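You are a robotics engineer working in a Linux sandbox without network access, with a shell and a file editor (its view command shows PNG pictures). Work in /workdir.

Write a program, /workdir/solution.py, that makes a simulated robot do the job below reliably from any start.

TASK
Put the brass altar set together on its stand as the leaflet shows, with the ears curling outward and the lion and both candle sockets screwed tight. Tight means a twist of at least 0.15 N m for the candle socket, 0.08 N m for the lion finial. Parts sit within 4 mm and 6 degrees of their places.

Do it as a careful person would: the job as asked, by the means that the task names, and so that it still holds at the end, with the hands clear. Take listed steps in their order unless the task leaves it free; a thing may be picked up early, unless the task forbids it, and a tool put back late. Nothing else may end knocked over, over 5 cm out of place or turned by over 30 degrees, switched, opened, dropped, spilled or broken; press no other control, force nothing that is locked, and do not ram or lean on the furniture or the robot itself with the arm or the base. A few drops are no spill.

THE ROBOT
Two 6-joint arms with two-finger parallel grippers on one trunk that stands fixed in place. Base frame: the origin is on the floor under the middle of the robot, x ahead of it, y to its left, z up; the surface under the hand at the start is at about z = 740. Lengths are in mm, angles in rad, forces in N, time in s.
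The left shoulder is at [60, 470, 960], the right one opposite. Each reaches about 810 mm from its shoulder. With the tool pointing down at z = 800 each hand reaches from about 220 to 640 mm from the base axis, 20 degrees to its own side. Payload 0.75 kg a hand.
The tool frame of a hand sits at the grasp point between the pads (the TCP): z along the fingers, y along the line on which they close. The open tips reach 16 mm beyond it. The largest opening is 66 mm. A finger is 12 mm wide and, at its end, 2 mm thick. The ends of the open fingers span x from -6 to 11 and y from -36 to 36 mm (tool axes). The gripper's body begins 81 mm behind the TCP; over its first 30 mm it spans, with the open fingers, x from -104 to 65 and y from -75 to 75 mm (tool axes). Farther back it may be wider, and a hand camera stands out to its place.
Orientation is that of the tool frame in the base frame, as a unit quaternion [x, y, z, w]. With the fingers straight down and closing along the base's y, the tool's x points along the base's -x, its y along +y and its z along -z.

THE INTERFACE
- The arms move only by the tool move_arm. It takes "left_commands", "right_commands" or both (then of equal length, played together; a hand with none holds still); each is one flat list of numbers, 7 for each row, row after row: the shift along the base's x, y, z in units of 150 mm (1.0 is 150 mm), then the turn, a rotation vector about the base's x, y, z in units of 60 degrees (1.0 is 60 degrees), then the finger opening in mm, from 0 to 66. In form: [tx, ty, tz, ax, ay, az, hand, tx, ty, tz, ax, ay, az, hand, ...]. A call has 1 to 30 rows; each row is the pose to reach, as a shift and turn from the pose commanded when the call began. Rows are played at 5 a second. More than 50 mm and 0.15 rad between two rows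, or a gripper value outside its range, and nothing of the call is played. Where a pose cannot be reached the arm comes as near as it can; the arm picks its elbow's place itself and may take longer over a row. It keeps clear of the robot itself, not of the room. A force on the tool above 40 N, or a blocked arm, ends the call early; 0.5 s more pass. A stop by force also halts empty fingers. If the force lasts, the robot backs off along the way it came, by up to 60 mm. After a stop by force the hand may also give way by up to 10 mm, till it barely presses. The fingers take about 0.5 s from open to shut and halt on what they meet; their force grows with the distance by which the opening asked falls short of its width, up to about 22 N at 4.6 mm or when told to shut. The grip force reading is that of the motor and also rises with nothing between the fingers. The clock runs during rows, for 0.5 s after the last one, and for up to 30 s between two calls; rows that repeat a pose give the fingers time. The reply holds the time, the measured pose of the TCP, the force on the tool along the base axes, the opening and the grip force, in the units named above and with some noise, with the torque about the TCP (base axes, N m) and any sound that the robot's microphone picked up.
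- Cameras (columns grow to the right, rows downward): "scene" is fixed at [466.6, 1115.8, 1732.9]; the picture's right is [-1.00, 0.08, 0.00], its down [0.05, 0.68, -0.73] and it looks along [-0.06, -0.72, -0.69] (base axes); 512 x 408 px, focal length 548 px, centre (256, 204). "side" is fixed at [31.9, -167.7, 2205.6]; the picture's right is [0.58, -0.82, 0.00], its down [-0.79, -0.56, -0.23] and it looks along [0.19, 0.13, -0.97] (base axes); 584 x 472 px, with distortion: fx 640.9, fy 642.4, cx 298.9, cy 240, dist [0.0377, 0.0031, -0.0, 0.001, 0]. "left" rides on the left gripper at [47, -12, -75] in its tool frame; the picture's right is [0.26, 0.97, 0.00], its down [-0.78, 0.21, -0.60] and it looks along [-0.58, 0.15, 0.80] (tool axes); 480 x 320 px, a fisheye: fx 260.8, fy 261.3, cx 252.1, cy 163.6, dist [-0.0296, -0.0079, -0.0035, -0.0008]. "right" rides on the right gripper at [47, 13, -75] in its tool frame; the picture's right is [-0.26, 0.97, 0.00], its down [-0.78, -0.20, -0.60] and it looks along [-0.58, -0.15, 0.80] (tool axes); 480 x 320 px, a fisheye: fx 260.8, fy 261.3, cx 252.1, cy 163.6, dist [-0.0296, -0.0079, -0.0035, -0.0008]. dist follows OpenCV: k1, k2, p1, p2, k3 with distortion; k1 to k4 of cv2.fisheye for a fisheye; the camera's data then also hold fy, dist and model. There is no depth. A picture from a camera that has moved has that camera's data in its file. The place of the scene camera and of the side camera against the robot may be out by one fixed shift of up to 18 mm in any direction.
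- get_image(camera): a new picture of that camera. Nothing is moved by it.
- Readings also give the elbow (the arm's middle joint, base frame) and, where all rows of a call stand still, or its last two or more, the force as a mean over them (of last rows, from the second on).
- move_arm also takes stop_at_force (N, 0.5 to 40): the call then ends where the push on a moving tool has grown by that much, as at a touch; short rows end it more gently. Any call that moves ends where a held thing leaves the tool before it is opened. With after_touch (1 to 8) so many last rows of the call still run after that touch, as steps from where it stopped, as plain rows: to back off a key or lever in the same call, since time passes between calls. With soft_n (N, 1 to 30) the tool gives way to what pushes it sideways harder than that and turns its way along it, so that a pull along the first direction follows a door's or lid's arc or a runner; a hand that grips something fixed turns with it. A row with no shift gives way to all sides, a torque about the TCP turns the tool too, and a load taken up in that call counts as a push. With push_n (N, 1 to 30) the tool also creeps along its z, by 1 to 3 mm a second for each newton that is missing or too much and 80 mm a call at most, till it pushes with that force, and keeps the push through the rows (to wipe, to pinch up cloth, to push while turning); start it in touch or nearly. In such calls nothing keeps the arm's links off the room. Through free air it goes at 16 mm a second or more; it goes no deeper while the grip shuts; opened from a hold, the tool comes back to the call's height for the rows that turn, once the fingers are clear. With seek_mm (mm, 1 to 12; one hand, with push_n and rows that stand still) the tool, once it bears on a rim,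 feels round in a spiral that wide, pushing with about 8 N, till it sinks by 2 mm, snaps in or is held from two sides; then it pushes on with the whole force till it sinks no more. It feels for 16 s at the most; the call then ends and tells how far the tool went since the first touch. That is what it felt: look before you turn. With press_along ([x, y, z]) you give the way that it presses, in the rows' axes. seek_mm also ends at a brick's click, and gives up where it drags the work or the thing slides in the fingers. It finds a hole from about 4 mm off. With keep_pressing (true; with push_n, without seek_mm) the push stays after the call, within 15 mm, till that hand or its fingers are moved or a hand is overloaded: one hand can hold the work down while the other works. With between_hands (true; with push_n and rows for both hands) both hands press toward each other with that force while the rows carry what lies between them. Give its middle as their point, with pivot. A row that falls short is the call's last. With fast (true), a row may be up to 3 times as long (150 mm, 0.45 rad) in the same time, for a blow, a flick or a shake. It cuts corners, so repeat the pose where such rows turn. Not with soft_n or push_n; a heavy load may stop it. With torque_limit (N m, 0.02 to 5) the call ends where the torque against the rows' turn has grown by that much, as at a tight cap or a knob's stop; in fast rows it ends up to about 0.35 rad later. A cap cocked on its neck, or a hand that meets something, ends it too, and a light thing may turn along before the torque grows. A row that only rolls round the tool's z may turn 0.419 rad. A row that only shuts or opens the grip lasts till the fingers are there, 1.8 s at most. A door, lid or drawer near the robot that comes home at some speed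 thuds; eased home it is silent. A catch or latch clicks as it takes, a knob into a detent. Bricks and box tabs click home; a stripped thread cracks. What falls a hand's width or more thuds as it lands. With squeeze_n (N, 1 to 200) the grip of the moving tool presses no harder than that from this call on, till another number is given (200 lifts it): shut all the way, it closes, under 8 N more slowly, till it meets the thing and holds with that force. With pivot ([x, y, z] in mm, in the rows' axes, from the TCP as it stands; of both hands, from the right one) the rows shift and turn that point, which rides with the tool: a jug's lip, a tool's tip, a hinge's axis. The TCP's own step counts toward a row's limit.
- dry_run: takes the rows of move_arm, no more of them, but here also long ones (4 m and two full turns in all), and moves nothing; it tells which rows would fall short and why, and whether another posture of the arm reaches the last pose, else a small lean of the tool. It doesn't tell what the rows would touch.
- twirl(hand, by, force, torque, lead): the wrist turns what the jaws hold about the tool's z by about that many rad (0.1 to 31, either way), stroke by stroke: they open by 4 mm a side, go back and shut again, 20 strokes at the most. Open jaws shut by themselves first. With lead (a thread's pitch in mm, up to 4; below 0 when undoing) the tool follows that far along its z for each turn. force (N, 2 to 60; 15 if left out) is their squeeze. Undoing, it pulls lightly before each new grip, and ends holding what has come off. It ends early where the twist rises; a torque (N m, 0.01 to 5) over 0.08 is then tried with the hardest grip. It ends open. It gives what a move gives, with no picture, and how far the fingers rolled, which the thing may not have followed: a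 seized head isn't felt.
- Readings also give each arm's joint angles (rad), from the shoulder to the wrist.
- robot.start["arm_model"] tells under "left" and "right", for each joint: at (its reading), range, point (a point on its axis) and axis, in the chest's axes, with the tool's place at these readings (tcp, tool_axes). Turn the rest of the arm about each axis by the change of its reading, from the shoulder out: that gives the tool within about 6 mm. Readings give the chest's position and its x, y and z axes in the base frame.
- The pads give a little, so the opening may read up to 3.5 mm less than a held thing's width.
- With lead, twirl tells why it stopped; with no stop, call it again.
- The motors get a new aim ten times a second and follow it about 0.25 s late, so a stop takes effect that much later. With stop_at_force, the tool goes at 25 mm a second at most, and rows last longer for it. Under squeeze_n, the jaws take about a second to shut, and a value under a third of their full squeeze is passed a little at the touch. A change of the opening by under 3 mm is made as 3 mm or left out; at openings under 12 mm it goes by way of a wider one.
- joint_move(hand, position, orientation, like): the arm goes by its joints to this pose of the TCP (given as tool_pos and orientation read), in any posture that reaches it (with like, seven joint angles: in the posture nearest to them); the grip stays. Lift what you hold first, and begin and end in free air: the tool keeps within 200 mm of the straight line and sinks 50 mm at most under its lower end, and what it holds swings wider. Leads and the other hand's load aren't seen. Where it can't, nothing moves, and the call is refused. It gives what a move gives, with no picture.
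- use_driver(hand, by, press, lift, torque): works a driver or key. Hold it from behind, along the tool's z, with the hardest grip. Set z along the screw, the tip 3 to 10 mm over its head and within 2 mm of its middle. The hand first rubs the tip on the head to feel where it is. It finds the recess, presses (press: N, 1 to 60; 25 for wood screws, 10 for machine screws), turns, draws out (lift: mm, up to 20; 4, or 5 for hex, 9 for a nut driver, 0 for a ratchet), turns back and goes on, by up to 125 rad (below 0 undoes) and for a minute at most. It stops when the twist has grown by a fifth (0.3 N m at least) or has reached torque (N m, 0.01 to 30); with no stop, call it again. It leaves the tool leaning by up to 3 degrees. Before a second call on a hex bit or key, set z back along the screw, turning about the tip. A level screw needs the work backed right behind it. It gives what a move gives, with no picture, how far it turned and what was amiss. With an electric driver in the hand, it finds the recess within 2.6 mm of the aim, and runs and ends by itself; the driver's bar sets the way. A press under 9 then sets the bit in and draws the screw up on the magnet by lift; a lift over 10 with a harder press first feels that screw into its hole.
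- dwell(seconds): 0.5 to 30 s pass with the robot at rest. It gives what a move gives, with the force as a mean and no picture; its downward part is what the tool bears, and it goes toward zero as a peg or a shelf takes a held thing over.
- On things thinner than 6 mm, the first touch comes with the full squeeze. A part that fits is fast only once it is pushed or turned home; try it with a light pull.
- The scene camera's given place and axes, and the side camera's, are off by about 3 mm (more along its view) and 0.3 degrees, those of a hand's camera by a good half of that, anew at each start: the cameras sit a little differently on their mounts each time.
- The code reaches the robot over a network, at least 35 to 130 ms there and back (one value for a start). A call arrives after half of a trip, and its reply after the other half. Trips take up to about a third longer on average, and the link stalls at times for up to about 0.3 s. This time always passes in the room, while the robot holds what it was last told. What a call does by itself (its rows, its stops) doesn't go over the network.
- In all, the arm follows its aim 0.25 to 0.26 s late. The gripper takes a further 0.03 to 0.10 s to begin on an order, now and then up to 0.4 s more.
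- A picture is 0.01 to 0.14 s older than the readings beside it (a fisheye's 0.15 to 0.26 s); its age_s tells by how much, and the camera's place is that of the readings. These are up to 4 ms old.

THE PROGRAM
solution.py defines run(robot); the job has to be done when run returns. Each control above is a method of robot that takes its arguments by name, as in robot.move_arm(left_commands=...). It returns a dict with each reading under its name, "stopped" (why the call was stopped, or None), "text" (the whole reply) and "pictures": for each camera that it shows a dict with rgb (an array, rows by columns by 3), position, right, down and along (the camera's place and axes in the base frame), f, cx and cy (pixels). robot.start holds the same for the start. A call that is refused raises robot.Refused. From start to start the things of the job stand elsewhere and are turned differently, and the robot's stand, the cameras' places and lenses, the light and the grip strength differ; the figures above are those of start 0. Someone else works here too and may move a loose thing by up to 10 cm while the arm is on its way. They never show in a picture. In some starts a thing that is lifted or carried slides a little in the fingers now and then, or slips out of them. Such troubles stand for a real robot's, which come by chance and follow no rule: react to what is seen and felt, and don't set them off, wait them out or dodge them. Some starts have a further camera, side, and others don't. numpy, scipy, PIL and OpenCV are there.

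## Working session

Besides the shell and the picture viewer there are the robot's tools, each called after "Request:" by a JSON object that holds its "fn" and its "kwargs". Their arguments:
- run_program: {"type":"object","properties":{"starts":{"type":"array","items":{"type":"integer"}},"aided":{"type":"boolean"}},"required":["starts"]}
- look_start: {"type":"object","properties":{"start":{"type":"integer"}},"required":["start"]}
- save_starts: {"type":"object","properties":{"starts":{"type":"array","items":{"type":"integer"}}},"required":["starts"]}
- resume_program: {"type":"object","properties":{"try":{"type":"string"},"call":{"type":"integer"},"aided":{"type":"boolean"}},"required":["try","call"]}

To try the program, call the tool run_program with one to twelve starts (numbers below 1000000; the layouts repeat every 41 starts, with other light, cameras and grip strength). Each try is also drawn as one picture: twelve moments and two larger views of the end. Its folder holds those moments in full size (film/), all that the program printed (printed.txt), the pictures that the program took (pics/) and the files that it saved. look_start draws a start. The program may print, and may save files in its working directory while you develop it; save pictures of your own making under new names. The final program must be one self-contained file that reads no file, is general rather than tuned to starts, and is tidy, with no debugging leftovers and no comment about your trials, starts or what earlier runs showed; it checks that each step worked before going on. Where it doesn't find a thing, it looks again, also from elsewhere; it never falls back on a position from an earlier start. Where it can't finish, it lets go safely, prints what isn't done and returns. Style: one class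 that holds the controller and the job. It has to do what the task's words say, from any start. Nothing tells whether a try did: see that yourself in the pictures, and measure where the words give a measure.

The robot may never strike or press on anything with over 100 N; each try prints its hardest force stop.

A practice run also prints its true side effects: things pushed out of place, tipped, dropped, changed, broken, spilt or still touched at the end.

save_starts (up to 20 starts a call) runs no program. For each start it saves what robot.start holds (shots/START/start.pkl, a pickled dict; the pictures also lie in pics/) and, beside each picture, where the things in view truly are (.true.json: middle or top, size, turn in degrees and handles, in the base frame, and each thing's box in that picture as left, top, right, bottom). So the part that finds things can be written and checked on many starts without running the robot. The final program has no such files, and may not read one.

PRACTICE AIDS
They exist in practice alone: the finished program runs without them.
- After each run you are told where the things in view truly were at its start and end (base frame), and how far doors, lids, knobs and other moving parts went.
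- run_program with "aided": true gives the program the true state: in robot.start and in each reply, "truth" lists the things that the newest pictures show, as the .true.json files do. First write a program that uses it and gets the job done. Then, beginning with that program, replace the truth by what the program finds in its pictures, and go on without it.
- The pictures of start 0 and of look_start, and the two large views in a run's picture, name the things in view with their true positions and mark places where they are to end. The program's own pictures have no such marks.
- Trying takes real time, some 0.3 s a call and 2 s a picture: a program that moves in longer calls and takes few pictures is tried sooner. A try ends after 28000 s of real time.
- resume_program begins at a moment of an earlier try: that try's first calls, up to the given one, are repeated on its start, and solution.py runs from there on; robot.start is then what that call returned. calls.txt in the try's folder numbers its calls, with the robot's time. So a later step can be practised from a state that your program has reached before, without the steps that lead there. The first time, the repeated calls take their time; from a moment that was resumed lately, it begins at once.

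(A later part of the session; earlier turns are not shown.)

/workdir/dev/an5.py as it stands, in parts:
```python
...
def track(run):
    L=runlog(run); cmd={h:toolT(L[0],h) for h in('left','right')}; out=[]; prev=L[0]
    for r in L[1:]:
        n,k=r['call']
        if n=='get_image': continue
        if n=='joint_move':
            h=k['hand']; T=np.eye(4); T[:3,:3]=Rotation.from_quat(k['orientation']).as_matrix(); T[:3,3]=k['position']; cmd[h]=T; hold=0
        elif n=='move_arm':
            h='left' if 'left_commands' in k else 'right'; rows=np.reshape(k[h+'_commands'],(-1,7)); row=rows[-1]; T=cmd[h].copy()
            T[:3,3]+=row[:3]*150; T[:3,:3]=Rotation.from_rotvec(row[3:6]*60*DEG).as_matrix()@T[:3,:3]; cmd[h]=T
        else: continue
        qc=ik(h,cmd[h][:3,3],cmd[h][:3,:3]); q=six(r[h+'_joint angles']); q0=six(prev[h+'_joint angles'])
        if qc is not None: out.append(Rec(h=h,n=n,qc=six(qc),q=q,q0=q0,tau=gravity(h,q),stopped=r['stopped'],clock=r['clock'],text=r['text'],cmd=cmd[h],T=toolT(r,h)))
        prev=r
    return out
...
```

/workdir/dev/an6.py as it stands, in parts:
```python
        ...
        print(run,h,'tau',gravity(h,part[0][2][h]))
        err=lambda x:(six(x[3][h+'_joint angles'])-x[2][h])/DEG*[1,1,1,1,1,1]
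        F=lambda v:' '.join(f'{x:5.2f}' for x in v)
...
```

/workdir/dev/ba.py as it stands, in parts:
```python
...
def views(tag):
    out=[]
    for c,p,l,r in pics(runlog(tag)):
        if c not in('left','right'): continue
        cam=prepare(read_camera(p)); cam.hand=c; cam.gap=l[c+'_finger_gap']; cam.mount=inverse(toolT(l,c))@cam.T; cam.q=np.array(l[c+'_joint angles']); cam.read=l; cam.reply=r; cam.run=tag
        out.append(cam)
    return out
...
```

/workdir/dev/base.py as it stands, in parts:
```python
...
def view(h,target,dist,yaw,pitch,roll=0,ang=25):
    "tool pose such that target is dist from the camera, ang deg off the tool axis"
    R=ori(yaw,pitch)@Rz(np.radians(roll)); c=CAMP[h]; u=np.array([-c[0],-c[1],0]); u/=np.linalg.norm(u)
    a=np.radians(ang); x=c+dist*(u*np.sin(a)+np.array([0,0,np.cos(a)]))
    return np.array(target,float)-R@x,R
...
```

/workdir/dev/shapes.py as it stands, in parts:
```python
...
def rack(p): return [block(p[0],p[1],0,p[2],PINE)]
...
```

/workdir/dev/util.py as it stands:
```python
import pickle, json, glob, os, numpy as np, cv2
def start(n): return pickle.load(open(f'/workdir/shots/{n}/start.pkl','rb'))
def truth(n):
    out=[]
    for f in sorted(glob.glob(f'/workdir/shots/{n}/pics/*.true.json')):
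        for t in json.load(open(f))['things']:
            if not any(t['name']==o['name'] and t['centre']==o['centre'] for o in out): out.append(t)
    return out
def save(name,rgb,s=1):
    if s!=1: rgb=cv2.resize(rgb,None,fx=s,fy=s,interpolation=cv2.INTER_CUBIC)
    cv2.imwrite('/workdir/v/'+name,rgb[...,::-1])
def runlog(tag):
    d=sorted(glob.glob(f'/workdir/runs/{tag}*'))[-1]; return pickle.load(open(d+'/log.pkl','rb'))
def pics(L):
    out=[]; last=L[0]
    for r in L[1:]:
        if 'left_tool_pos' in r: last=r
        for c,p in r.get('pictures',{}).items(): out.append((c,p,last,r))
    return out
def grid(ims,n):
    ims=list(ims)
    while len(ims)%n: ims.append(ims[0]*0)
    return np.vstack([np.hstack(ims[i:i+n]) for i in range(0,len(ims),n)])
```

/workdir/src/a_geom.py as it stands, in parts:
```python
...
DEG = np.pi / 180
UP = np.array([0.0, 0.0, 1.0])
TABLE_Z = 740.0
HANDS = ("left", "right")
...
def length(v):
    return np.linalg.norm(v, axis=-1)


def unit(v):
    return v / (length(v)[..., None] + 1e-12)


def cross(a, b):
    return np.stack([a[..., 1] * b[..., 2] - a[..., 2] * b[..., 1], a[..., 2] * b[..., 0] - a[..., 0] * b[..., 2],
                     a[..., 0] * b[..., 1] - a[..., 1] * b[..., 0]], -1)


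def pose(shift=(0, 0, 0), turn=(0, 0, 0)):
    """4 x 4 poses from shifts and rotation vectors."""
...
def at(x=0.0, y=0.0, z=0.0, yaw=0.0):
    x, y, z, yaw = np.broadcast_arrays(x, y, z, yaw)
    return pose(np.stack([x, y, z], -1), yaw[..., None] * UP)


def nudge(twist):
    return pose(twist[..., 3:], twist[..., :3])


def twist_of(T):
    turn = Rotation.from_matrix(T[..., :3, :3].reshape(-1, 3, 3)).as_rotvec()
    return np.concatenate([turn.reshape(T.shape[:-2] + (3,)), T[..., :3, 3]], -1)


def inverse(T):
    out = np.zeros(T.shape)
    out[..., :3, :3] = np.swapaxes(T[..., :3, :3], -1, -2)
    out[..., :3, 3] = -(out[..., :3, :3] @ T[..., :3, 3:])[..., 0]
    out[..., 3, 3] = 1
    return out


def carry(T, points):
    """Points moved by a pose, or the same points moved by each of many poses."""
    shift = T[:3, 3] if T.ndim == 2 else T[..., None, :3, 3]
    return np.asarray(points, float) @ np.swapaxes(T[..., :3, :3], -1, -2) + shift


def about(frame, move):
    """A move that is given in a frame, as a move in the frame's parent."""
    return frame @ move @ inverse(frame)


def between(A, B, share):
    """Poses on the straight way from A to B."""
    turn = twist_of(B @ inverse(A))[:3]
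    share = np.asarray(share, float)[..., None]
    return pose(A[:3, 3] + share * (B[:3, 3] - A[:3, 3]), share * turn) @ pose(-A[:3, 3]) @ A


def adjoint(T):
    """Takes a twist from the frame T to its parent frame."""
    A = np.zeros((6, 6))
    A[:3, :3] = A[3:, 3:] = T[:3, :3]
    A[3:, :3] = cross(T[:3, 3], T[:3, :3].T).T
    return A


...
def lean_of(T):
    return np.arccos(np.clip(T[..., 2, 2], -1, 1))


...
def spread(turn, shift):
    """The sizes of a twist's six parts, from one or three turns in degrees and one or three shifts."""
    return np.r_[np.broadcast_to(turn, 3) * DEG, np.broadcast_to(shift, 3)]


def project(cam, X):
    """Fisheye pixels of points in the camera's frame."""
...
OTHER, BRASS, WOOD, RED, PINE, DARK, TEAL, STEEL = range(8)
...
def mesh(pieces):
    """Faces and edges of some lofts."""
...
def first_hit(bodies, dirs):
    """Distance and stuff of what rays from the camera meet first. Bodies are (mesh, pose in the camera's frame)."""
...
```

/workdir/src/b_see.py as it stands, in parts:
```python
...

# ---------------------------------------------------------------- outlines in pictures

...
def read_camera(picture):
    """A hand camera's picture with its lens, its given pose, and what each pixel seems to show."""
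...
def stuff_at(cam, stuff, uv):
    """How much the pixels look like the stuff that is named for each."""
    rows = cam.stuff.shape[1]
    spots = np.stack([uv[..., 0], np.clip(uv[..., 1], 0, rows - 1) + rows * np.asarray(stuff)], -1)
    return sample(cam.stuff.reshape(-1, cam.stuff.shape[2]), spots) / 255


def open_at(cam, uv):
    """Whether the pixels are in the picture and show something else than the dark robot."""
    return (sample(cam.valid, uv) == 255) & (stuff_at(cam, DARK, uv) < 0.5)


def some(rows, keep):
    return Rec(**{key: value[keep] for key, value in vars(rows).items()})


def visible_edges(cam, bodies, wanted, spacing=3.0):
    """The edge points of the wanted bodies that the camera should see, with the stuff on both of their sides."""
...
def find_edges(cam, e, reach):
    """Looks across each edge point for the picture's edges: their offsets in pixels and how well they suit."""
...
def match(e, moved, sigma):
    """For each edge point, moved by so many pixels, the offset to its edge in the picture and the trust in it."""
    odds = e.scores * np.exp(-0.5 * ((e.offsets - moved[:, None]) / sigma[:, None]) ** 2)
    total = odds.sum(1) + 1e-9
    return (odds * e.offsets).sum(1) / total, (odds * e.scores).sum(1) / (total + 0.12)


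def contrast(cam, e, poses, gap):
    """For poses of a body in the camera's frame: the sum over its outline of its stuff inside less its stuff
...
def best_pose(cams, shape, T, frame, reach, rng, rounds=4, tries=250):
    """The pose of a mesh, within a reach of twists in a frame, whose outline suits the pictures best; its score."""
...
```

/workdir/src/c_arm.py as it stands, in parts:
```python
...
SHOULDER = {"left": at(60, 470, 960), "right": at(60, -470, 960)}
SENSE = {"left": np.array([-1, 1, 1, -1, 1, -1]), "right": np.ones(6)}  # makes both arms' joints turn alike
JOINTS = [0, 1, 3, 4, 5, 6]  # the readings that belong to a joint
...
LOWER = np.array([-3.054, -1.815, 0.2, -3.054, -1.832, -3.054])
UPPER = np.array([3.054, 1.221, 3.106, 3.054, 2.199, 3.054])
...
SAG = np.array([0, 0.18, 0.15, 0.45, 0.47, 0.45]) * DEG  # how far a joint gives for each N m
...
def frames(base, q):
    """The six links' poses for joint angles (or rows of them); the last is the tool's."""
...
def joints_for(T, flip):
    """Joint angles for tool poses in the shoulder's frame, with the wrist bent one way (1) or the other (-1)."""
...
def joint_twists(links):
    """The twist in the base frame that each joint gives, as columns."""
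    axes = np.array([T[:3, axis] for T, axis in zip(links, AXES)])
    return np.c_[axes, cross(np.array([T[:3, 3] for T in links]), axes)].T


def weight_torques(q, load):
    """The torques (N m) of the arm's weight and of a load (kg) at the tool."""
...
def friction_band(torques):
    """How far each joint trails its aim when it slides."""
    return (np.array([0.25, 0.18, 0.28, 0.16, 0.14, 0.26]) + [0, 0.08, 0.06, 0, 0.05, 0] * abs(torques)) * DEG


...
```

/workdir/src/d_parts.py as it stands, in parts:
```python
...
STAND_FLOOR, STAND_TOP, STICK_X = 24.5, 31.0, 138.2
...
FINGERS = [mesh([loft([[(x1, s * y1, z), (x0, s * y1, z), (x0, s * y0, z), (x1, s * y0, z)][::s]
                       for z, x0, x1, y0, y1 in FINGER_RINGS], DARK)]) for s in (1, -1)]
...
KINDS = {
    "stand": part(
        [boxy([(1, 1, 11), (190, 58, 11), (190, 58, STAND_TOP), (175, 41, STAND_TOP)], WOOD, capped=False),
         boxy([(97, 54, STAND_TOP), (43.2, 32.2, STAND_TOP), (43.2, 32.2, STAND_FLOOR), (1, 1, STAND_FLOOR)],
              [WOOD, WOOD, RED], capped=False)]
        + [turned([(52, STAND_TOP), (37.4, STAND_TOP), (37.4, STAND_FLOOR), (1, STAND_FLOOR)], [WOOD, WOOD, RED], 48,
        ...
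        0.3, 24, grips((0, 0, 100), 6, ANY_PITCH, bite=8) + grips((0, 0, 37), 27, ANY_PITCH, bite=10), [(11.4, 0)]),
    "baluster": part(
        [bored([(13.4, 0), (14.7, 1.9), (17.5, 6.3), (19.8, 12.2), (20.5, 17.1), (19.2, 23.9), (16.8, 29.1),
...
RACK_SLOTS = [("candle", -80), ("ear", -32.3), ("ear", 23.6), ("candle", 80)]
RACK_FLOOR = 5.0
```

```bash
cd /workdir
cat > src/e_job.py <<'EOF'
from b_see import *
from d_parts import *

# ---------------------------------------------------------------- the controller and the job

ARM_DOUBT = np.r_[np.array([1.2, 0.6, 0.7, 3.2, 2.5, 3.0]) * DEG, spread((0.4, 0.5, 0.05), (7, 3.5, 1.2)),
                  spread(0.25, (1.5, 1.5, 2.8))]  # joints' zeros, the shoulder's mount, the camera's mount
COUNTS = {"stand": 1, "rack": 1, "burner": 1, "ear": 2, "lid": 1, "lion": 1, "foot": 2, "baluster": 2, "catcher": 2,
          "sleeve": 2, "socket": 2, "candle": 2}
CELL = 4.0
GRID = np.stack(np.meshgrid(np.arange(100, 1000, CELL), np.arange(-700, 850, CELL), indexing="ij"), -1)


class AltarJob:
    """Holds what is known of the arms and the parts, moves the arms and does the job."""

    def __init__(self, robot):
        self.robot = robot
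        self.rng = np.random.default_rng(1)
        self.arms = [Rec(hand=hand, span=np.arange(18) + 18 * i, error=np.zeros(18), held=None, opening=66.0,
                         trim=np.zeros(12), trim_cov=np.diag(np.full(12, 0.1 * DEG) ** 2))
                     for i, hand in enumerate(HANDS)]
        kinds = [kind for kind, count in COUNTS.items() for _ in range(count)]
        self.things = [Rec(kind=kind, form=KINDS[kind], span=np.arange(6) + 36 + 6 * i, T=np.eye(4), holder=None,
                           lost=True, seat=None, fit=None) for i, kind in enumerate(kinds)]
        self.cov = np.diag(np.r_[ARM_DOUBT, ARM_DOUBT, np.ones(6 * len(kinds))] ** 2)
        self.clutter, self.bare = [], None
        self.note(robot.start)
        for arm in self.arms:
            arm.aim = frames(SHOULDER[arm.hand], arm.q)[-1]
            arm.mount = inverse(arm.aim) @ read_camera(robot.start["pictures"][arm.hand]).given

    def all_of(self, kind):
        return [thing for thing in self.things if thing.kind == kind]

    # ------------------------------------------------------------ readings and motion

    def note(self, reply):
        """Keeps the readings of a reply. The tool's place refines the rounded joint angles."""
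        for arm in self.arms:
            q = np.array(reply[arm.hand + "_joint angles"])[JOINTS] * SENSE[arm.hand]
            links = frames(SHOULDER[arm.hand], q)
            J = (adjoint(pose(-links[-1][:3, 3])) @ joint_twists(links))[3:]
            miss = np.array(reply[arm.hand + "_tool_pos"]) - links[-1][:3, 3]
            arm.q = q + J.T @ np.linalg.solve(J @ J.T + 1e5 * np.eye(3), miss)
            arm.gap, arm.squeeze = reply[arm.hand + "_finger_gap"], reply[arm.hand + "_grip_force"]
            arm.force = np.array(reply.get(arm.hand + "_mean force", reply[arm.hand + "_ft_force"]))
            arm.torque = np.array(reply[arm.hand + "_torque"])
        return reply

    def links(self, arm, q=None, error=None):
        """Where the links truly are at these readings."""
        error = arm.error if error is None else error
        return frames(SHOULDER[arm.hand] @ nudge(error[6:12]), (arm.q if q is None else q) + error[:6])

    def tool(self, arm, q=None):
        return self.links(arm, q)[-1]

    def joints(self, arm, T, flip=None):
        """The readings at which the tool truly has these poses."""
        flip = np.sign(arm.q[4] + arm.error[4]) if flip is None else flip
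        return joints_for(inverse(SHOULDER[arm.hand] @ nudge(arm.error[6:12])) @ T, flip) - arm.error[:6]

    def where(self, thing):
        return thing.T if thing.holder is None else self.tool(thing.holder) @ thing.T

    def give(self, arm, q):
        """How far the joints sag at these angles, and how far they trail their aim when they slide."""
        torques = weight_torques(q, arm.held.form.kg if arm.held else 0.0)
        return SAG * torques + arm.trim[:6], np.maximum(friction_band(torques) + arm.trim[6:], 0.03 * DEG)

    def aimed(self, arm):
        """The joint angles that the motors aim at."""
        options = [joints_for(inverse(SHOULDER[arm.hand]) @ arm.aim, flip) for flip in (1, -1)]
        q = min(options, key=lambda option: abs(option - arm.q).sum())
        swing = q[3] - arm.q[3] if abs(arm.q[4]) < 8 * DEG else 0.0
        return q + np.array([0, 0, 0, -1, 0, 1]) * swing

    def send(self, arm, aims, opening=None, **options):
        """Plays tool poses, as the robot reckons them, row by row. Returns why it stopped, if it did."""
        arm.opening = arm.opening if opening is None else float(np.clip(opening, 0, 66))
        for first in range(0, len(aims), 30):
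            chunk = aims[first:first + 30]
            rows = np.c_[(chunk[:, :3, 3] - arm.aim[:3, 3]) / 150,
                         twist_of(chunk @ inverse(arm.aim))[:, :3] / (60 * DEG), np.full(len(chunk), arm.opening)]
            reply = self.note(self.robot.move_arm(**{arm.hand + "_commands": rows.ravel().tolist()}, **options))
            arm.aim = chunk[-1]
            if reply["stopped"]:
                self.forget_aim(arm)
                return reply["stopped"]
        return None

    def forget_aim(self, arm):
        """After a call that moved the aim by itself, takes it to be where the arm would rest as it stands."""
        arm.aim = frames(SHOULDER[arm.hand], arm.q - self.give(arm, arm.q)[0])[-1]
        arm.trim_cov[:6, :6] += np.eye(6) * (0.5 * DEG) ** 2

    def play(self, arm, path, opening=None, learn=True, rest=1, **options):
        """Takes the joints through rows of angles, aiming past them by their sag and friction."""
        path = np.r_[arm.q[None], path]
        sag, band = self.give(arm, path)
        sides = [np.clip((self.aimed(arm) - arm.q + sag[0]) / band[0], -1, 1)]
        for step in np.diff(path, axis=0):
            sides.append(np.clip(sides[-1] + step / (0.07 * DEG), -1, 1))
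        aims = frames(SHOULDER[arm.hand], (path - sag + np.array(sides) * band)[1:])[-1]
        lead = twist_of(inverse(arm.aim) @ aims[0])
        extra = int(max(length(lead[:3]) / 0.14, length(lead[3:]) / 45))
        aims = np.r_[between(arm.aim, aims[0], np.arange(1, extra + 1) / (extra + 1)), aims, aims[[-1] * rest]]
        stopped = self.send(arm, aims, opening, **options)
        travel = abs(path[-1] - path[max(0, len(path) - 4)])
        arm.trim_cov[:6, :6] += np.diag(np.minimum(0.004 * abs(path[-1] - path[0]) + 0.01 * DEG, 0.15 * DEG) ** 2)
        if learn and not stopped and abs(arm.q - path[-1]).max() < 5 * DEG:
            links = self.links(arm)
            spill = np.linalg.pinv(adjoint(inverse(links[-1])) @ joint_twists(links)) * spread(0.13, 0.45)
            loose = np.where((abs(sides[-1]) > 0.99) & (travel > 0.25 * DEG), 0.04 * DEG, 0.6 * band[-1])
            H = np.c_[np.eye(6), -np.diag(sides[-1])]
            gain = arm.trim_cov @ H.T @ np.linalg.inv(H @ arm.trim_cov @ H.T + spill @ spill.T + np.diag(loose ** 2))
            arm.trim += gain @ (arm.q - path[-1])
            arm.trim_cov -= gain @ H @ arm.trim_cov
        return stopped

    def paced(self, arm, way, speed):
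        """Rows along a dense way of joint angles, at a speed in mm a row, eased at both ends."""
        poses = self.tool(arm, way)
        moves = twist_of(inverse(poses[:-1]) @ poses[1:])
        effort = np.max([length(moves[:, 3:]), 310 * length(moves[:, :3]), 200 * abs(np.diff(way, axis=0)).max(1)], 0)
        marks = np.r_[0, np.cumsum(effort + 1e-6)]
        count = 1
        while True:
            ramp = np.minimum(np.minimum(0.4 * np.arange(1, count + 1), 0.2 * np.arange(count, 0, -1) ** 1.5), 1)
            if ramp.sum() * speed >= marks[-1]:
                spots = np.cumsum(ramp) / ramp.sum() * marks[-1]
                return np.stack([np.interp(spots, marks, column) for column in way.T], -1)
            count += 1

    def line(self, arm, goal, speed=20.0, **options):
        """Takes the tool straight to a true pose."""
        way = np.unwrap(self.joints(arm, between(self.tool(arm), goal, np.linspace(0, 1, 25))), axis=0)
        return self.play(arm, self.paced(arm, np.clip(way, LOWER, UPPER), speed), **options)

    def swing(self, arm, stops, speed=36.0, **options):
        """Takes the joints straight from each set of angles to the next."""
        stops = np.array([arm.q, *stops])
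        marks = np.linspace(0, len(stops) - 1, 60 * len(stops))
        way = np.stack([np.interp(marks, np.arange(len(stops)), column) for column in stops.T], -1)
        stopped = self.play(arm, self.paced(arm, way, speed), **options)
        if not stopped and abs(arm.q - stops[-1]).max() > 25 * DEG:
            self.repose(arm, stops[-1])
        return stopped

    def repose(self, arm, q):
        """Goes to these joint angles where rows have left the wrist in another posture."""
        T, like = frames(SHOULDER[arm.hand], q)[-1], np.zeros(7)
        like[JOINTS] = q * SENSE[arm.hand]
        try:
            self.note(self.robot.joint_move(hand=arm.hand, position=T[:3, 3].tolist(), like=like.tolist(),
                                            orientation=Rotation.from_matrix(T[:3, :3]).as_quat().tolist()))
        except self.robot.Refused:
            return
        arm.aim = T
        self.play(arm, q[None], learn=False, rest=2)

    def fingers(self, arm, opening, rows=3, **options):
        return self.send(arm, arm.aim[None].repeat(rows, 0), opening, **options)

    # ------------------------------------------------------------ the filter

    def picture(self, arm):
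        cam = read_camera(self.robot.get_image(camera=arm.hand)["pictures"][arm.hand])
        links = frames(SHOULDER[arm.hand], arm.q)
        J = adjoint(inverse(links[-1])) @ joint_twists(links) / spread(0.03, 0.1)[:, None]
        miss = twist_of(inverse(links[-1]) @ cam.given @ inverse(arm.mount)) / spread(0.03, 0.1)
        cam.q = arm.q + np.linalg.solve(J.T @ J + np.eye(6) / (0.05 * DEG) ** 2, J.T @ miss)
        cam.arm, cam.gap = arm, arm.gap
        return self.pose_camera(cam)

    def pose_camera(self, cam, without=None):
        """Gives a picture its camera's true pose, and the bodies that may hide something in it."""
        tool = self.tool(cam.arm, cam.q)
        cam.T = tool @ cam.arm.mount @ nudge(cam.arm.error[12:])
        back = inverse(cam.T)
        cam.bodies = [(finger, back @ tool @ at(y=side * cam.gap / 2)) for finger, side in zip(FINGERS, (1, -1))]
        cam.bodies += [(t.form.mesh, back @ self.where(t)) for t in self.things if not t.lost and t is not without]
        return cam

    def put(self, thing, T, doubt, holder=None, frame=None):
        """Sets a thing's pose, in the base frame or in a tool's, and the doubt of it in a frame."""
        frame = pose(carry(T, thing.form.mesh.middle * UP)) if frame is None else frame
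        A = adjoint(inverse(T) @ frame) * doubt
        self.cov[thing.span], self.cov[:, thing.span] = 0, 0
        self.cov[np.ix_(thing.span, thing.span)] = A @ A.T + 1e-12 * np.eye(6)
        thing.T, thing.holder, thing.lost = T, holder, False

    def loosen(self, thing, doubt, frame=None):
        """Allows that a thing has moved a little."""
        A = adjoint(inverse(thing.T) @ (pose(thing.T[:3, 3]) if frame is None else frame)) * doubt
        self.cov[np.ix_(thing.span, thing.span)] += A @ A.T

    def in_view(self, cam, things, y):
        """The fingers and things in the camera's frame after the change y of the filter's state, the picture's
        joint noise and each body's own misfit; and how their twists follow y."""
        size, arm = len(self.cov), cam.arm
        error = arm.error + y[arm.span]
        links = self.links(arm, cam.q + y[size:size + 6], error)
        eye = links[-1] @ arm.mount @ nudge(error[12:])
        tool_moves, eye_moves = np.zeros((6, len(y))), np.zeros((6, len(y)))
        tool_moves[:, arm.span[:6]] = tool_moves[:, size:size + 6] = joint_twists(links)
        tool_moves[:, arm.span[6:12]] = adjoint(SHOULDER[arm.hand])
        eye_moves[:, arm.span[12:]] = adjoint(eye)
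        entries = [(finger, links[-1] @ at(y=side * cam.gap / 2), True, None) for finger, side in zip(FINGERS, (1, -1))]
        for thing in things:
            frame = links[-1] if thing.holder is arm else self.tool(thing.holder) if thing.holder else np.eye(4)
            entries.append((thing.form.mesh, frame @ thing.T @ nudge(y[thing.span]), thing.holder is arm, thing.span))
        bodies, blocks = [], []
        for index, (shape, T, rides, span) in enumerate(entries):
            own = size + 6 + 6 * index + np.arange(6)
            block = -adjoint(inverse(T)) @ (eye_moves if rides else eye_moves + tool_moves)
            block[:, own] = np.eye(6)
            if span is not None:
                block[:, span] = np.eye(6)
            bodies.append((shape, inverse(eye) @ T @ nudge(y[own])))
            blocks.append(block)
        return bodies, np.concatenate(blocks)

    @staticmethod
    def misfit(cam, shape, T, floor):
        """The covariance of the twist by which a body's outline may seem to be off in one picture."""
        sight = shape.middle - inverse(T)[:3, 3]
        pixel = length(sight) / cam.f[0]
        shift = floor + 0.2 * pixel
        A = adjoint(pose(shape.middle)) * np.r_[np.full(3, shift / shape.radius), np.full(3, shift)]
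        depth = np.r_[0, 0, 0, sight * 0.25 * pixel / shape.radius]
        return A @ A.T + np.outer(depth, depth)

    def absorb(self, cam, turn=(0, 0, 0), with_fingers=False):
        """Corrects the arm's errors and the things' poses by the edges in a picture."""
        self.pose_camera(cam)
        things = [thing for thing in self.things if not thing.lost]
        size, count = len(self.cov), len(things) + 2
        self.cov[cam.arm.span, cam.arm.span] += (0.006 * ARM_DOUBT) ** 2
        prior = block_diag(self.cov, np.eye(6) * (0.035 * DEG) ** 2,
                           *[self.misfit(cam, *body, 0.08 if i > 1 else 0.8) for i, body in enumerate(cam.bodies)])
        y = np.zeros(len(prior))
        y[cam.arm.span[12:15]] = turn
        for thing in things:
            thing.fit = None
        for reach, shrink in ((12, (1, 0.7, 0.5)), (7, (0.4, 0.25, 0.15)), (4, (0.1, 0, 0))):
            bodies, A = self.in_view(cam, things, y)
            e = visible_edges(cam, bodies, range(0 if with_fingers else 2, count))
            if e is None:
                return
            find_edges(cam, e, reach)
            J = np.zeros((len(e.x), count, 6))
            J[np.arange(len(e.x)), e.body] = np.c_[cross(e.x, e.normal), e.normal] / e.size[:, None]
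            J, spread_of = J.reshape(len(e.x), -1), prior @ A.T
            S, start = A @ spread_of, A @ y
            wide = np.minimum(np.sqrt(((J @ S) * J).sum(1)) * 1.5, 6.0)
            for share in shrink:
                sigma = np.hypot(share * wide, 0.9)
                offsets, trust = match(e, J @ (A @ y - start), sigma)
                weighted = J.T * trust / sigma ** 2
                solver = np.linalg.inv(np.eye(len(S)) + weighted @ J @ S)
                y = spread_of @ (solver @ (weighted @ (offsets + J @ start)))
        self.cov -= spread_of[:size] @ solver @ weighted @ J @ spread_of[:size].T
        self.cov = (self.cov + self.cov.T) / 2
        for arm in self.arms:
            arm.error = arm.error + y[arm.span]
        for index, thing in enumerate(things, 2):
            thing.T = thing.T @ nudge(y[thing.span])
            mine = some(e, (e.body == index) & e.marked)
            if len(mine.x) >= 12:
                gain, seen = contrast(cam, mine, bodies[index][1], 1.7 * np.median(mine.size))
                thing.fit = gain / seen if seen >= max(12, len(mine.x) / 2) else None
        self.pose_camera(cam)

    # ------------------------------------------------------------ finding things

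    def table_map(self, cams, stuffs, height):
        """For each cell at a height over the table: in how many pictures it shows the stuffs, and is in view."""
        points = np.concatenate([GRID, np.full(GRID.shape[:2] + (1,), TABLE_Z + height)], -1)
        shown, seen = np.zeros(GRID.shape[:2]), np.zeros(GRID.shape[:2])
        for cam in cams:
            X = carry(inverse(cam.T), points)
            uv = project(cam, X)
            free = open_at(cam, uv) & (length(X) < 2.6 * (cam.T[2, 3] - TABLE_Z))
            like = sum(stuff_at(cam, stuff, uv) for stuff in stuffs) * free
            if TEAL not in stuffs:
                asked = like > 0.2
                wide = [(shape, T @ about(pose(shape.middle), np.diag([1.08, 1.08, 1.08, 1])))
                        for shape, T in cam.bodies[:0]] + cam.bodies[2:]
                free[asked] = np.isinf(first_hit(wide, unit(X[asked]))[0])
            shown, seen = shown + like * free, seen + free
        return shown, seen

    def blobs(self, cams, stuffs, height):
        """Middle and area of each patch of some stuffs that no known thing accounts for."""
        shown, seen = self.table_map(cams, stuffs, height)
        mask = ndimage.binary_opening(shown > 0.62 * seen + 0.1, np.ones((2, 2)))
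        labels, count = ndimage.label(mask)
        found = [GRID[labels == k] for k in range(1, count + 1)]
        return [Rec(middle=cells.mean(0), area=len(cells) * CELL ** 2, cells=cells) for cells in found if len(cells) > 6]

    def best_views(self, cams, point, count):
        """The pictures that show a point from nearest."""
        def rank(cam):
            X = carry(inverse(cam.T), point + 22 * np.r_[np.eye(3), -np.eye(3)[:2]])
            return length(X).mean() / (open_at(cam, project(cam, X)).mean() ** 3 + 1e-3)

        return [cam for cam in sorted(cams, key=rank)[:count] if rank(cam) < 2500]

    def recognise(self, cams, form, middle, reach=14.0):
        """The best pose of a kind of part at rest near a spot, and its score."""
        tries = []
        for rest in form.rests:
            upright = lean_of(rest) < 0.1
            steps = 1 if upright and form.turns > 2 else 10 // (form.turns if upright else 1)
            for step in range(steps):
                frame = at(*middle, TABLE_Z, step * 36 * DEG)
                wide = spread((0, 0, 22 * (steps > 1)), (reach, reach, 0))
                tries.append(best_pose(cams[:3], form.mesh, frame @ rest, frame, wide, self.rng, 2, 120) + (wide,))
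        refined = [best_pose(cams, form.mesh, T, pose(carry(T, form.mesh.middle)), 0.4 * wide, self.rng, 3, 100)
                   for T, _, wide in sorted(tries, key=lambda entry: -entry[1])[:2]]
        return max(refined, key=lambda entry: entry[1])

    def search(self, cams):
        """Looks in these pictures for the things that are lost."""
        for stuffs, height in (((PINE,), 20), ((BRASS,), 7), ((RED,), 6)):
            wanted = [t for t in self.things if t.lost and np.bincount(t.form.mesh.stuff).argmax() in stuffs]
            if not wanted:
                continue
            offers = []
            for blob in self.blobs([self.pose_camera(cam) for cam in cams], stuffs, height):
                views = self.best_views(cams, np.r_[blob.middle, TABLE_Z + 15], 5)
                for kind in {thing.kind for thing in wanted}:
                    size = np.ptp(KINDS[kind].mesh.V, axis=0)
                    if views and 0.15 < blob.area / (size[0] * size[1]) < 6:
                        offers.append((*self.recognise(views, KINDS[kind], blob.middle), kind, blob))
            taken = []
            for T, score, kind, blob in sorted(offers, key=lambda offer: -offer[1]):
                thing = next((t for t in wanted if t.lost and t.kind == kind), None)
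                if thing and score > 0.5 and not any(blob is other for other in taken):
                    taken.append(blob)
                    self.set_down(thing, T, 3.0)
                    thing.score = score
                    if kind == "rack":
                        self.fill_rack(cams, thing)

    def set_down(self, thing, T, doubt):
        """Notes that a thing rests at a pose, to within so many mm sideways."""
        upright = lean_of(T) < 0.1
        yaw = 0.01 if upright and thing.form.turns > 2 else min(2 * doubt / thing.form.mesh.radius / DEG, 8)
        tilt = 0.15 if upright else 4
        self.put(thing, T, spread((tilt, tilt, yaw), (doubt, doubt, 0.15 if upright else 1.0)), frame=pose(T[:3, 3]))

    def fill_rack(self, cams, rack):
        """Finds which way round the rack stands and what stands in its slots."""
        views = self.best_views([self.pose_camera(cam) for cam in cams], carry(rack.T, (0, 0, 50)), 5)
        options = []
        for R in (rack.T, rack.T @ at(yaw=np.pi)):
            found = []
            for kind, x in RACK_SLOTS:
                slot = R @ at(x, 0, RACK_FLOOR)
                found.append(max((best_pose(views, KINDS[kind].mesh, slot @ at(yaw=yaw), slot, spread(1, (3, 3, 0)),
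                                            self.rng, 2, 60) + (slot @ at(yaw=yaw), kind) for yaw in (0, np.pi)),
                                 key=lambda entry: entry[1]))
            options.append((sum(entry[1] for entry in found), R, found))
        _, R, found = max(options, key=lambda option: option[0])
        self.set_down(rack, R, 3.0)
        for _, score, slot, kind in found:
            thing = next((t for t in self.all_of(kind) if t.lost), None)
            if thing and score > 0.3:
                self.put(thing, slot, spread((2, 2, 3 if kind == "ear" else 0.01), (2, 2, 0.2)), frame=slot)
                thing.score = score

    def find_stand(self, cams):
        """Finds the stand in pictures whose cameras are not yet known well, and from it the arms' errors."""
        stand = self.all_of("stand")[0]
        shown, seen = self.table_map(cams, (WOOD, RED), STAND_TOP)
        share = (shown / (seen + 1)).astype(np.float32)
        best = (0, None)
        for yaw in np.arange(0, 180, 5) * DEG:
            spots = abs(np.stack(np.mgrid[-50:51, -50:51], -1) * CELL @ at(yaw=yaw)[:2, :2])
            votes = cv2.filter2D(share, -1, (spots < (190, 58)).all(-1).astype(np.float32), borderType=0)
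            if votes.max() > best[0]:
                best = (votes.max(), at(*GRID[np.unravel_index(votes.argmax(), votes.shape)], TABLE_Z, yaw))
        if best[1] is None:
            return False
        self.set_down(stand, best[1], 25.0)
        good = 0
        for cam in sorted(cams, key=lambda cam: -self.share_in_view(cam, stand)):
            if self.share_in_view(cam, stand) > 0.35:
                self.pose_camera(cam, stand)
                doubt = np.sqrt(np.diag(self.cov)[cam.arm.span[3:6]].sum()) / DEG
                T, score = best_pose([cam], stand.form.mesh, stand.T, cam.T, spread(min(3 * doubt + 2, 13), 0),
                                     self.rng, 5, 900)
                if score > 0.35:
                    self.absorb(cam, twist_of(inverse(cam.T) @ stand.T @ inverse(T) @ cam.T)[:3], True)
                    good += (stand.fit or 0) > 0.5
        return good >= 4

    def share_in_view(self, cam, thing):
        points = carry(inverse(self.pose_camera(cam).T) @ thing.T, thing.form.balls[:, :3])
        return open_at(cam, project(cam, points)).mean()

    def reabsorb(self, cams):
        """Fits everything to these pictures anew, starting from what is known."""
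        self.cov[:36], self.cov[:, :36] = 0, 0
        self.cov[:36, :36] = np.diag(np.tile(0.4 * ARM_DOUBT, 2) ** 2)
        for thing in self.things:
            if not thing.lost:
                self.loosen(thing, spread((0, 0, 1 if thing.form.turns <= 2 else 0), (2, 2, 0)))
        for cam in cams:
            self.absorb(cam, with_fingers=True)
EOF
python - <<'EOF'
import sys; sys.path[:0]=['/workdir/dev']
from util import *
np.set_printoptions(precision=7)
print({k:v for k,v in start(3)['pictures']['left'].items() if k!='rgb'})
EOF
```

```text
{'position': array([ 269.4,  147.7, 1111.9]), 'right': array([-0.2531,  0.9672,  0.0198]), 'down': array([0.7844, 0.1933, 0.5895]), 'along': array([ 0.5663,  0.1647, -0.8076]), 'f': 260.8, 'cx': 252.1, 'cy': 163.6, 'fy': 261.3, 'dist': array([-0.0296, -0.0079, -0.0035, -0.0008]), 'model': 'fisheye', 'age_s': 0.221}
```

```bash
cd /workdir; ls -la . src dev runs; wc -l src/*.py
```

```text
.:
total 48
drwxr-xr-x 10 agent agent 4096 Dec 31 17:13 .
drwxr-xr-x 22 root  root  4096 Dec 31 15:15 ..
drwxr-xr-x  3 agent agent 4096 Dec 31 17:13 dev
drwxr-xr-x  3 agent agent 4096 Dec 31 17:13 old
drwxr-xr-x  2 agent agent 4096 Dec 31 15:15 pics
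drwxr-xr-x 13 agent agent 4096 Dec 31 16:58 runs
drwxr-xr-x 46 agent agent 4096 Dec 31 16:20 shots
-rw-r--r--  1 agent agent 1775 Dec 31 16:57 solution.py
drwxr-xr-x  2 agent agent 4096 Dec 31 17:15 src
drwxr-xr-x  3 agent agent 4096 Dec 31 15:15 start0
drwxr-xr-x  2 agent agent 4096 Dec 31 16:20 v

dev:
total 196760
drwxr-xr-x  3 agent agent      4096 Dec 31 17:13 .
drwxr-xr-x 10 agent agent      4096 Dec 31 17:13 ..
drwxr-xr-x  2 agent agent      4096 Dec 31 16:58 __pycache__
-rw-r--r--  1 agent agent       801 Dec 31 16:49 an1.py
-rw-r--r--  1 agent agent      2561 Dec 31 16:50 an2.py
-rw-r--r--  1 agent agent      3770 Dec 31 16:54 an3.py
-rw-r--r--  1 agent agent       396 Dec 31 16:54 an4.py
-rw-r--r--  1 agent agent      1271 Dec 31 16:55 an5.py
-rw-r--r--  1 agent agent       877 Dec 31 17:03 an6.py
-rw-r--r--  1 agent agent      5267 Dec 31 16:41 ba.py
-rw-r--r--  1 agent agent 126943740 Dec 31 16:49 ba1.pkl
-rw-r--r--  1 agent agent  57472073 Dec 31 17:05 ba2.pkl
-rw-r--r--  1 agent agent      4355 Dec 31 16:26 base.py
-rw-r--r--  1 agent agent    331792 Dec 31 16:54 cal.pkl
-rw-r--r--  1 agent agent       179 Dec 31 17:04 cal2.py
-rw-r--r--  1 agent agent      3276 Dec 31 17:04 calp.pkl
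-rw-r--r--  1 agent agent  16610478 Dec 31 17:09 col.pkl
-rw-r--r--  1 agent agent      1974 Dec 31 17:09 col.py
-rw-r--r--  1 agent agent      1261 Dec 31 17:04 cv.py
-rw-r--r--  1 agent agent       933 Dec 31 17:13 draw.py
-rw-r--r--  1 agent agent       888 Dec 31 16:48 fit1.py
-rw-r--r--  1 agent agent      2713 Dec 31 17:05 fit2.py
-rw-r--r--  1 agent agent      2276 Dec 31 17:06 fit3.py
-rw-r--r--  1 agent agent      2498 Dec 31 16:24 geo.py
-rw-r--r--  1 agent agent      1018 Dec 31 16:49 kin.py
-rw-r--r--  1 agent agent      3299 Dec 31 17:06 par.pkl
-rw-r--r--  1 agent agent      4472 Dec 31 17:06 shapes.py
-rw-r--r--  1 agent agent       990 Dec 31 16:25 util.py

runs:
total 52
drwxr-xr-x 13 agent agent 4096 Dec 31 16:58 .
drwxr-xr-x 10 agent agent 4096 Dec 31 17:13 ..
drwxr-xr-x  3 agent agent 4096 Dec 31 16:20 004_start1
drwxr-xr-x  4 agent agent 4096 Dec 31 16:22 005_start0
drwxr-xr-x  4 agent agent 4096 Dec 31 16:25 006_start0
drwxr-xr-x  4 agent agent 4096 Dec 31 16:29 007_start0
drwxr-xr-x  4 agent agent 4096 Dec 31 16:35 008_start0
drwxr-xr-x  4 agent agent 4096 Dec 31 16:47 009_start12
drwxr-xr-x  4 agent agent 4096 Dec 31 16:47 009_start3
drwxr-xr-x  4 agent agent 4096 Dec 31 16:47 009_start5
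drwxr-xr-x  4 agent agent 4096 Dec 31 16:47 009_start8
drwxr-xr-x  4 agent agent 4096 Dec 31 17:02 010_start3
drwxr-xr-x  4 agent agent 4096 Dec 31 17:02 010_start5

src:
total 68
drwxr-xr-x  2 agent agent  4096 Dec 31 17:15 .
drwxr-xr-x 10 agent agent  4096 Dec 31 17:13 ..
-rw-r--r--  1 agent agent  8922 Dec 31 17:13 a_geom.py
-rw-r--r--  1 agent agent  7704 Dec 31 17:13 b_see.py
-rw-r--r--  1 agent agent  6443 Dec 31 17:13 c_arm.py
-rw-r--r--  1 agent agent  7128 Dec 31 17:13 d_parts.py
-rw-r--r--  1 agent agent 23462 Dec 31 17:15 e_job.py
  232 src/a_geom.py
  148 src/b_see.py
  129 src/c_arm.py
  110 src/d_parts.py
  413 src/e_job.py
 1032 total
```

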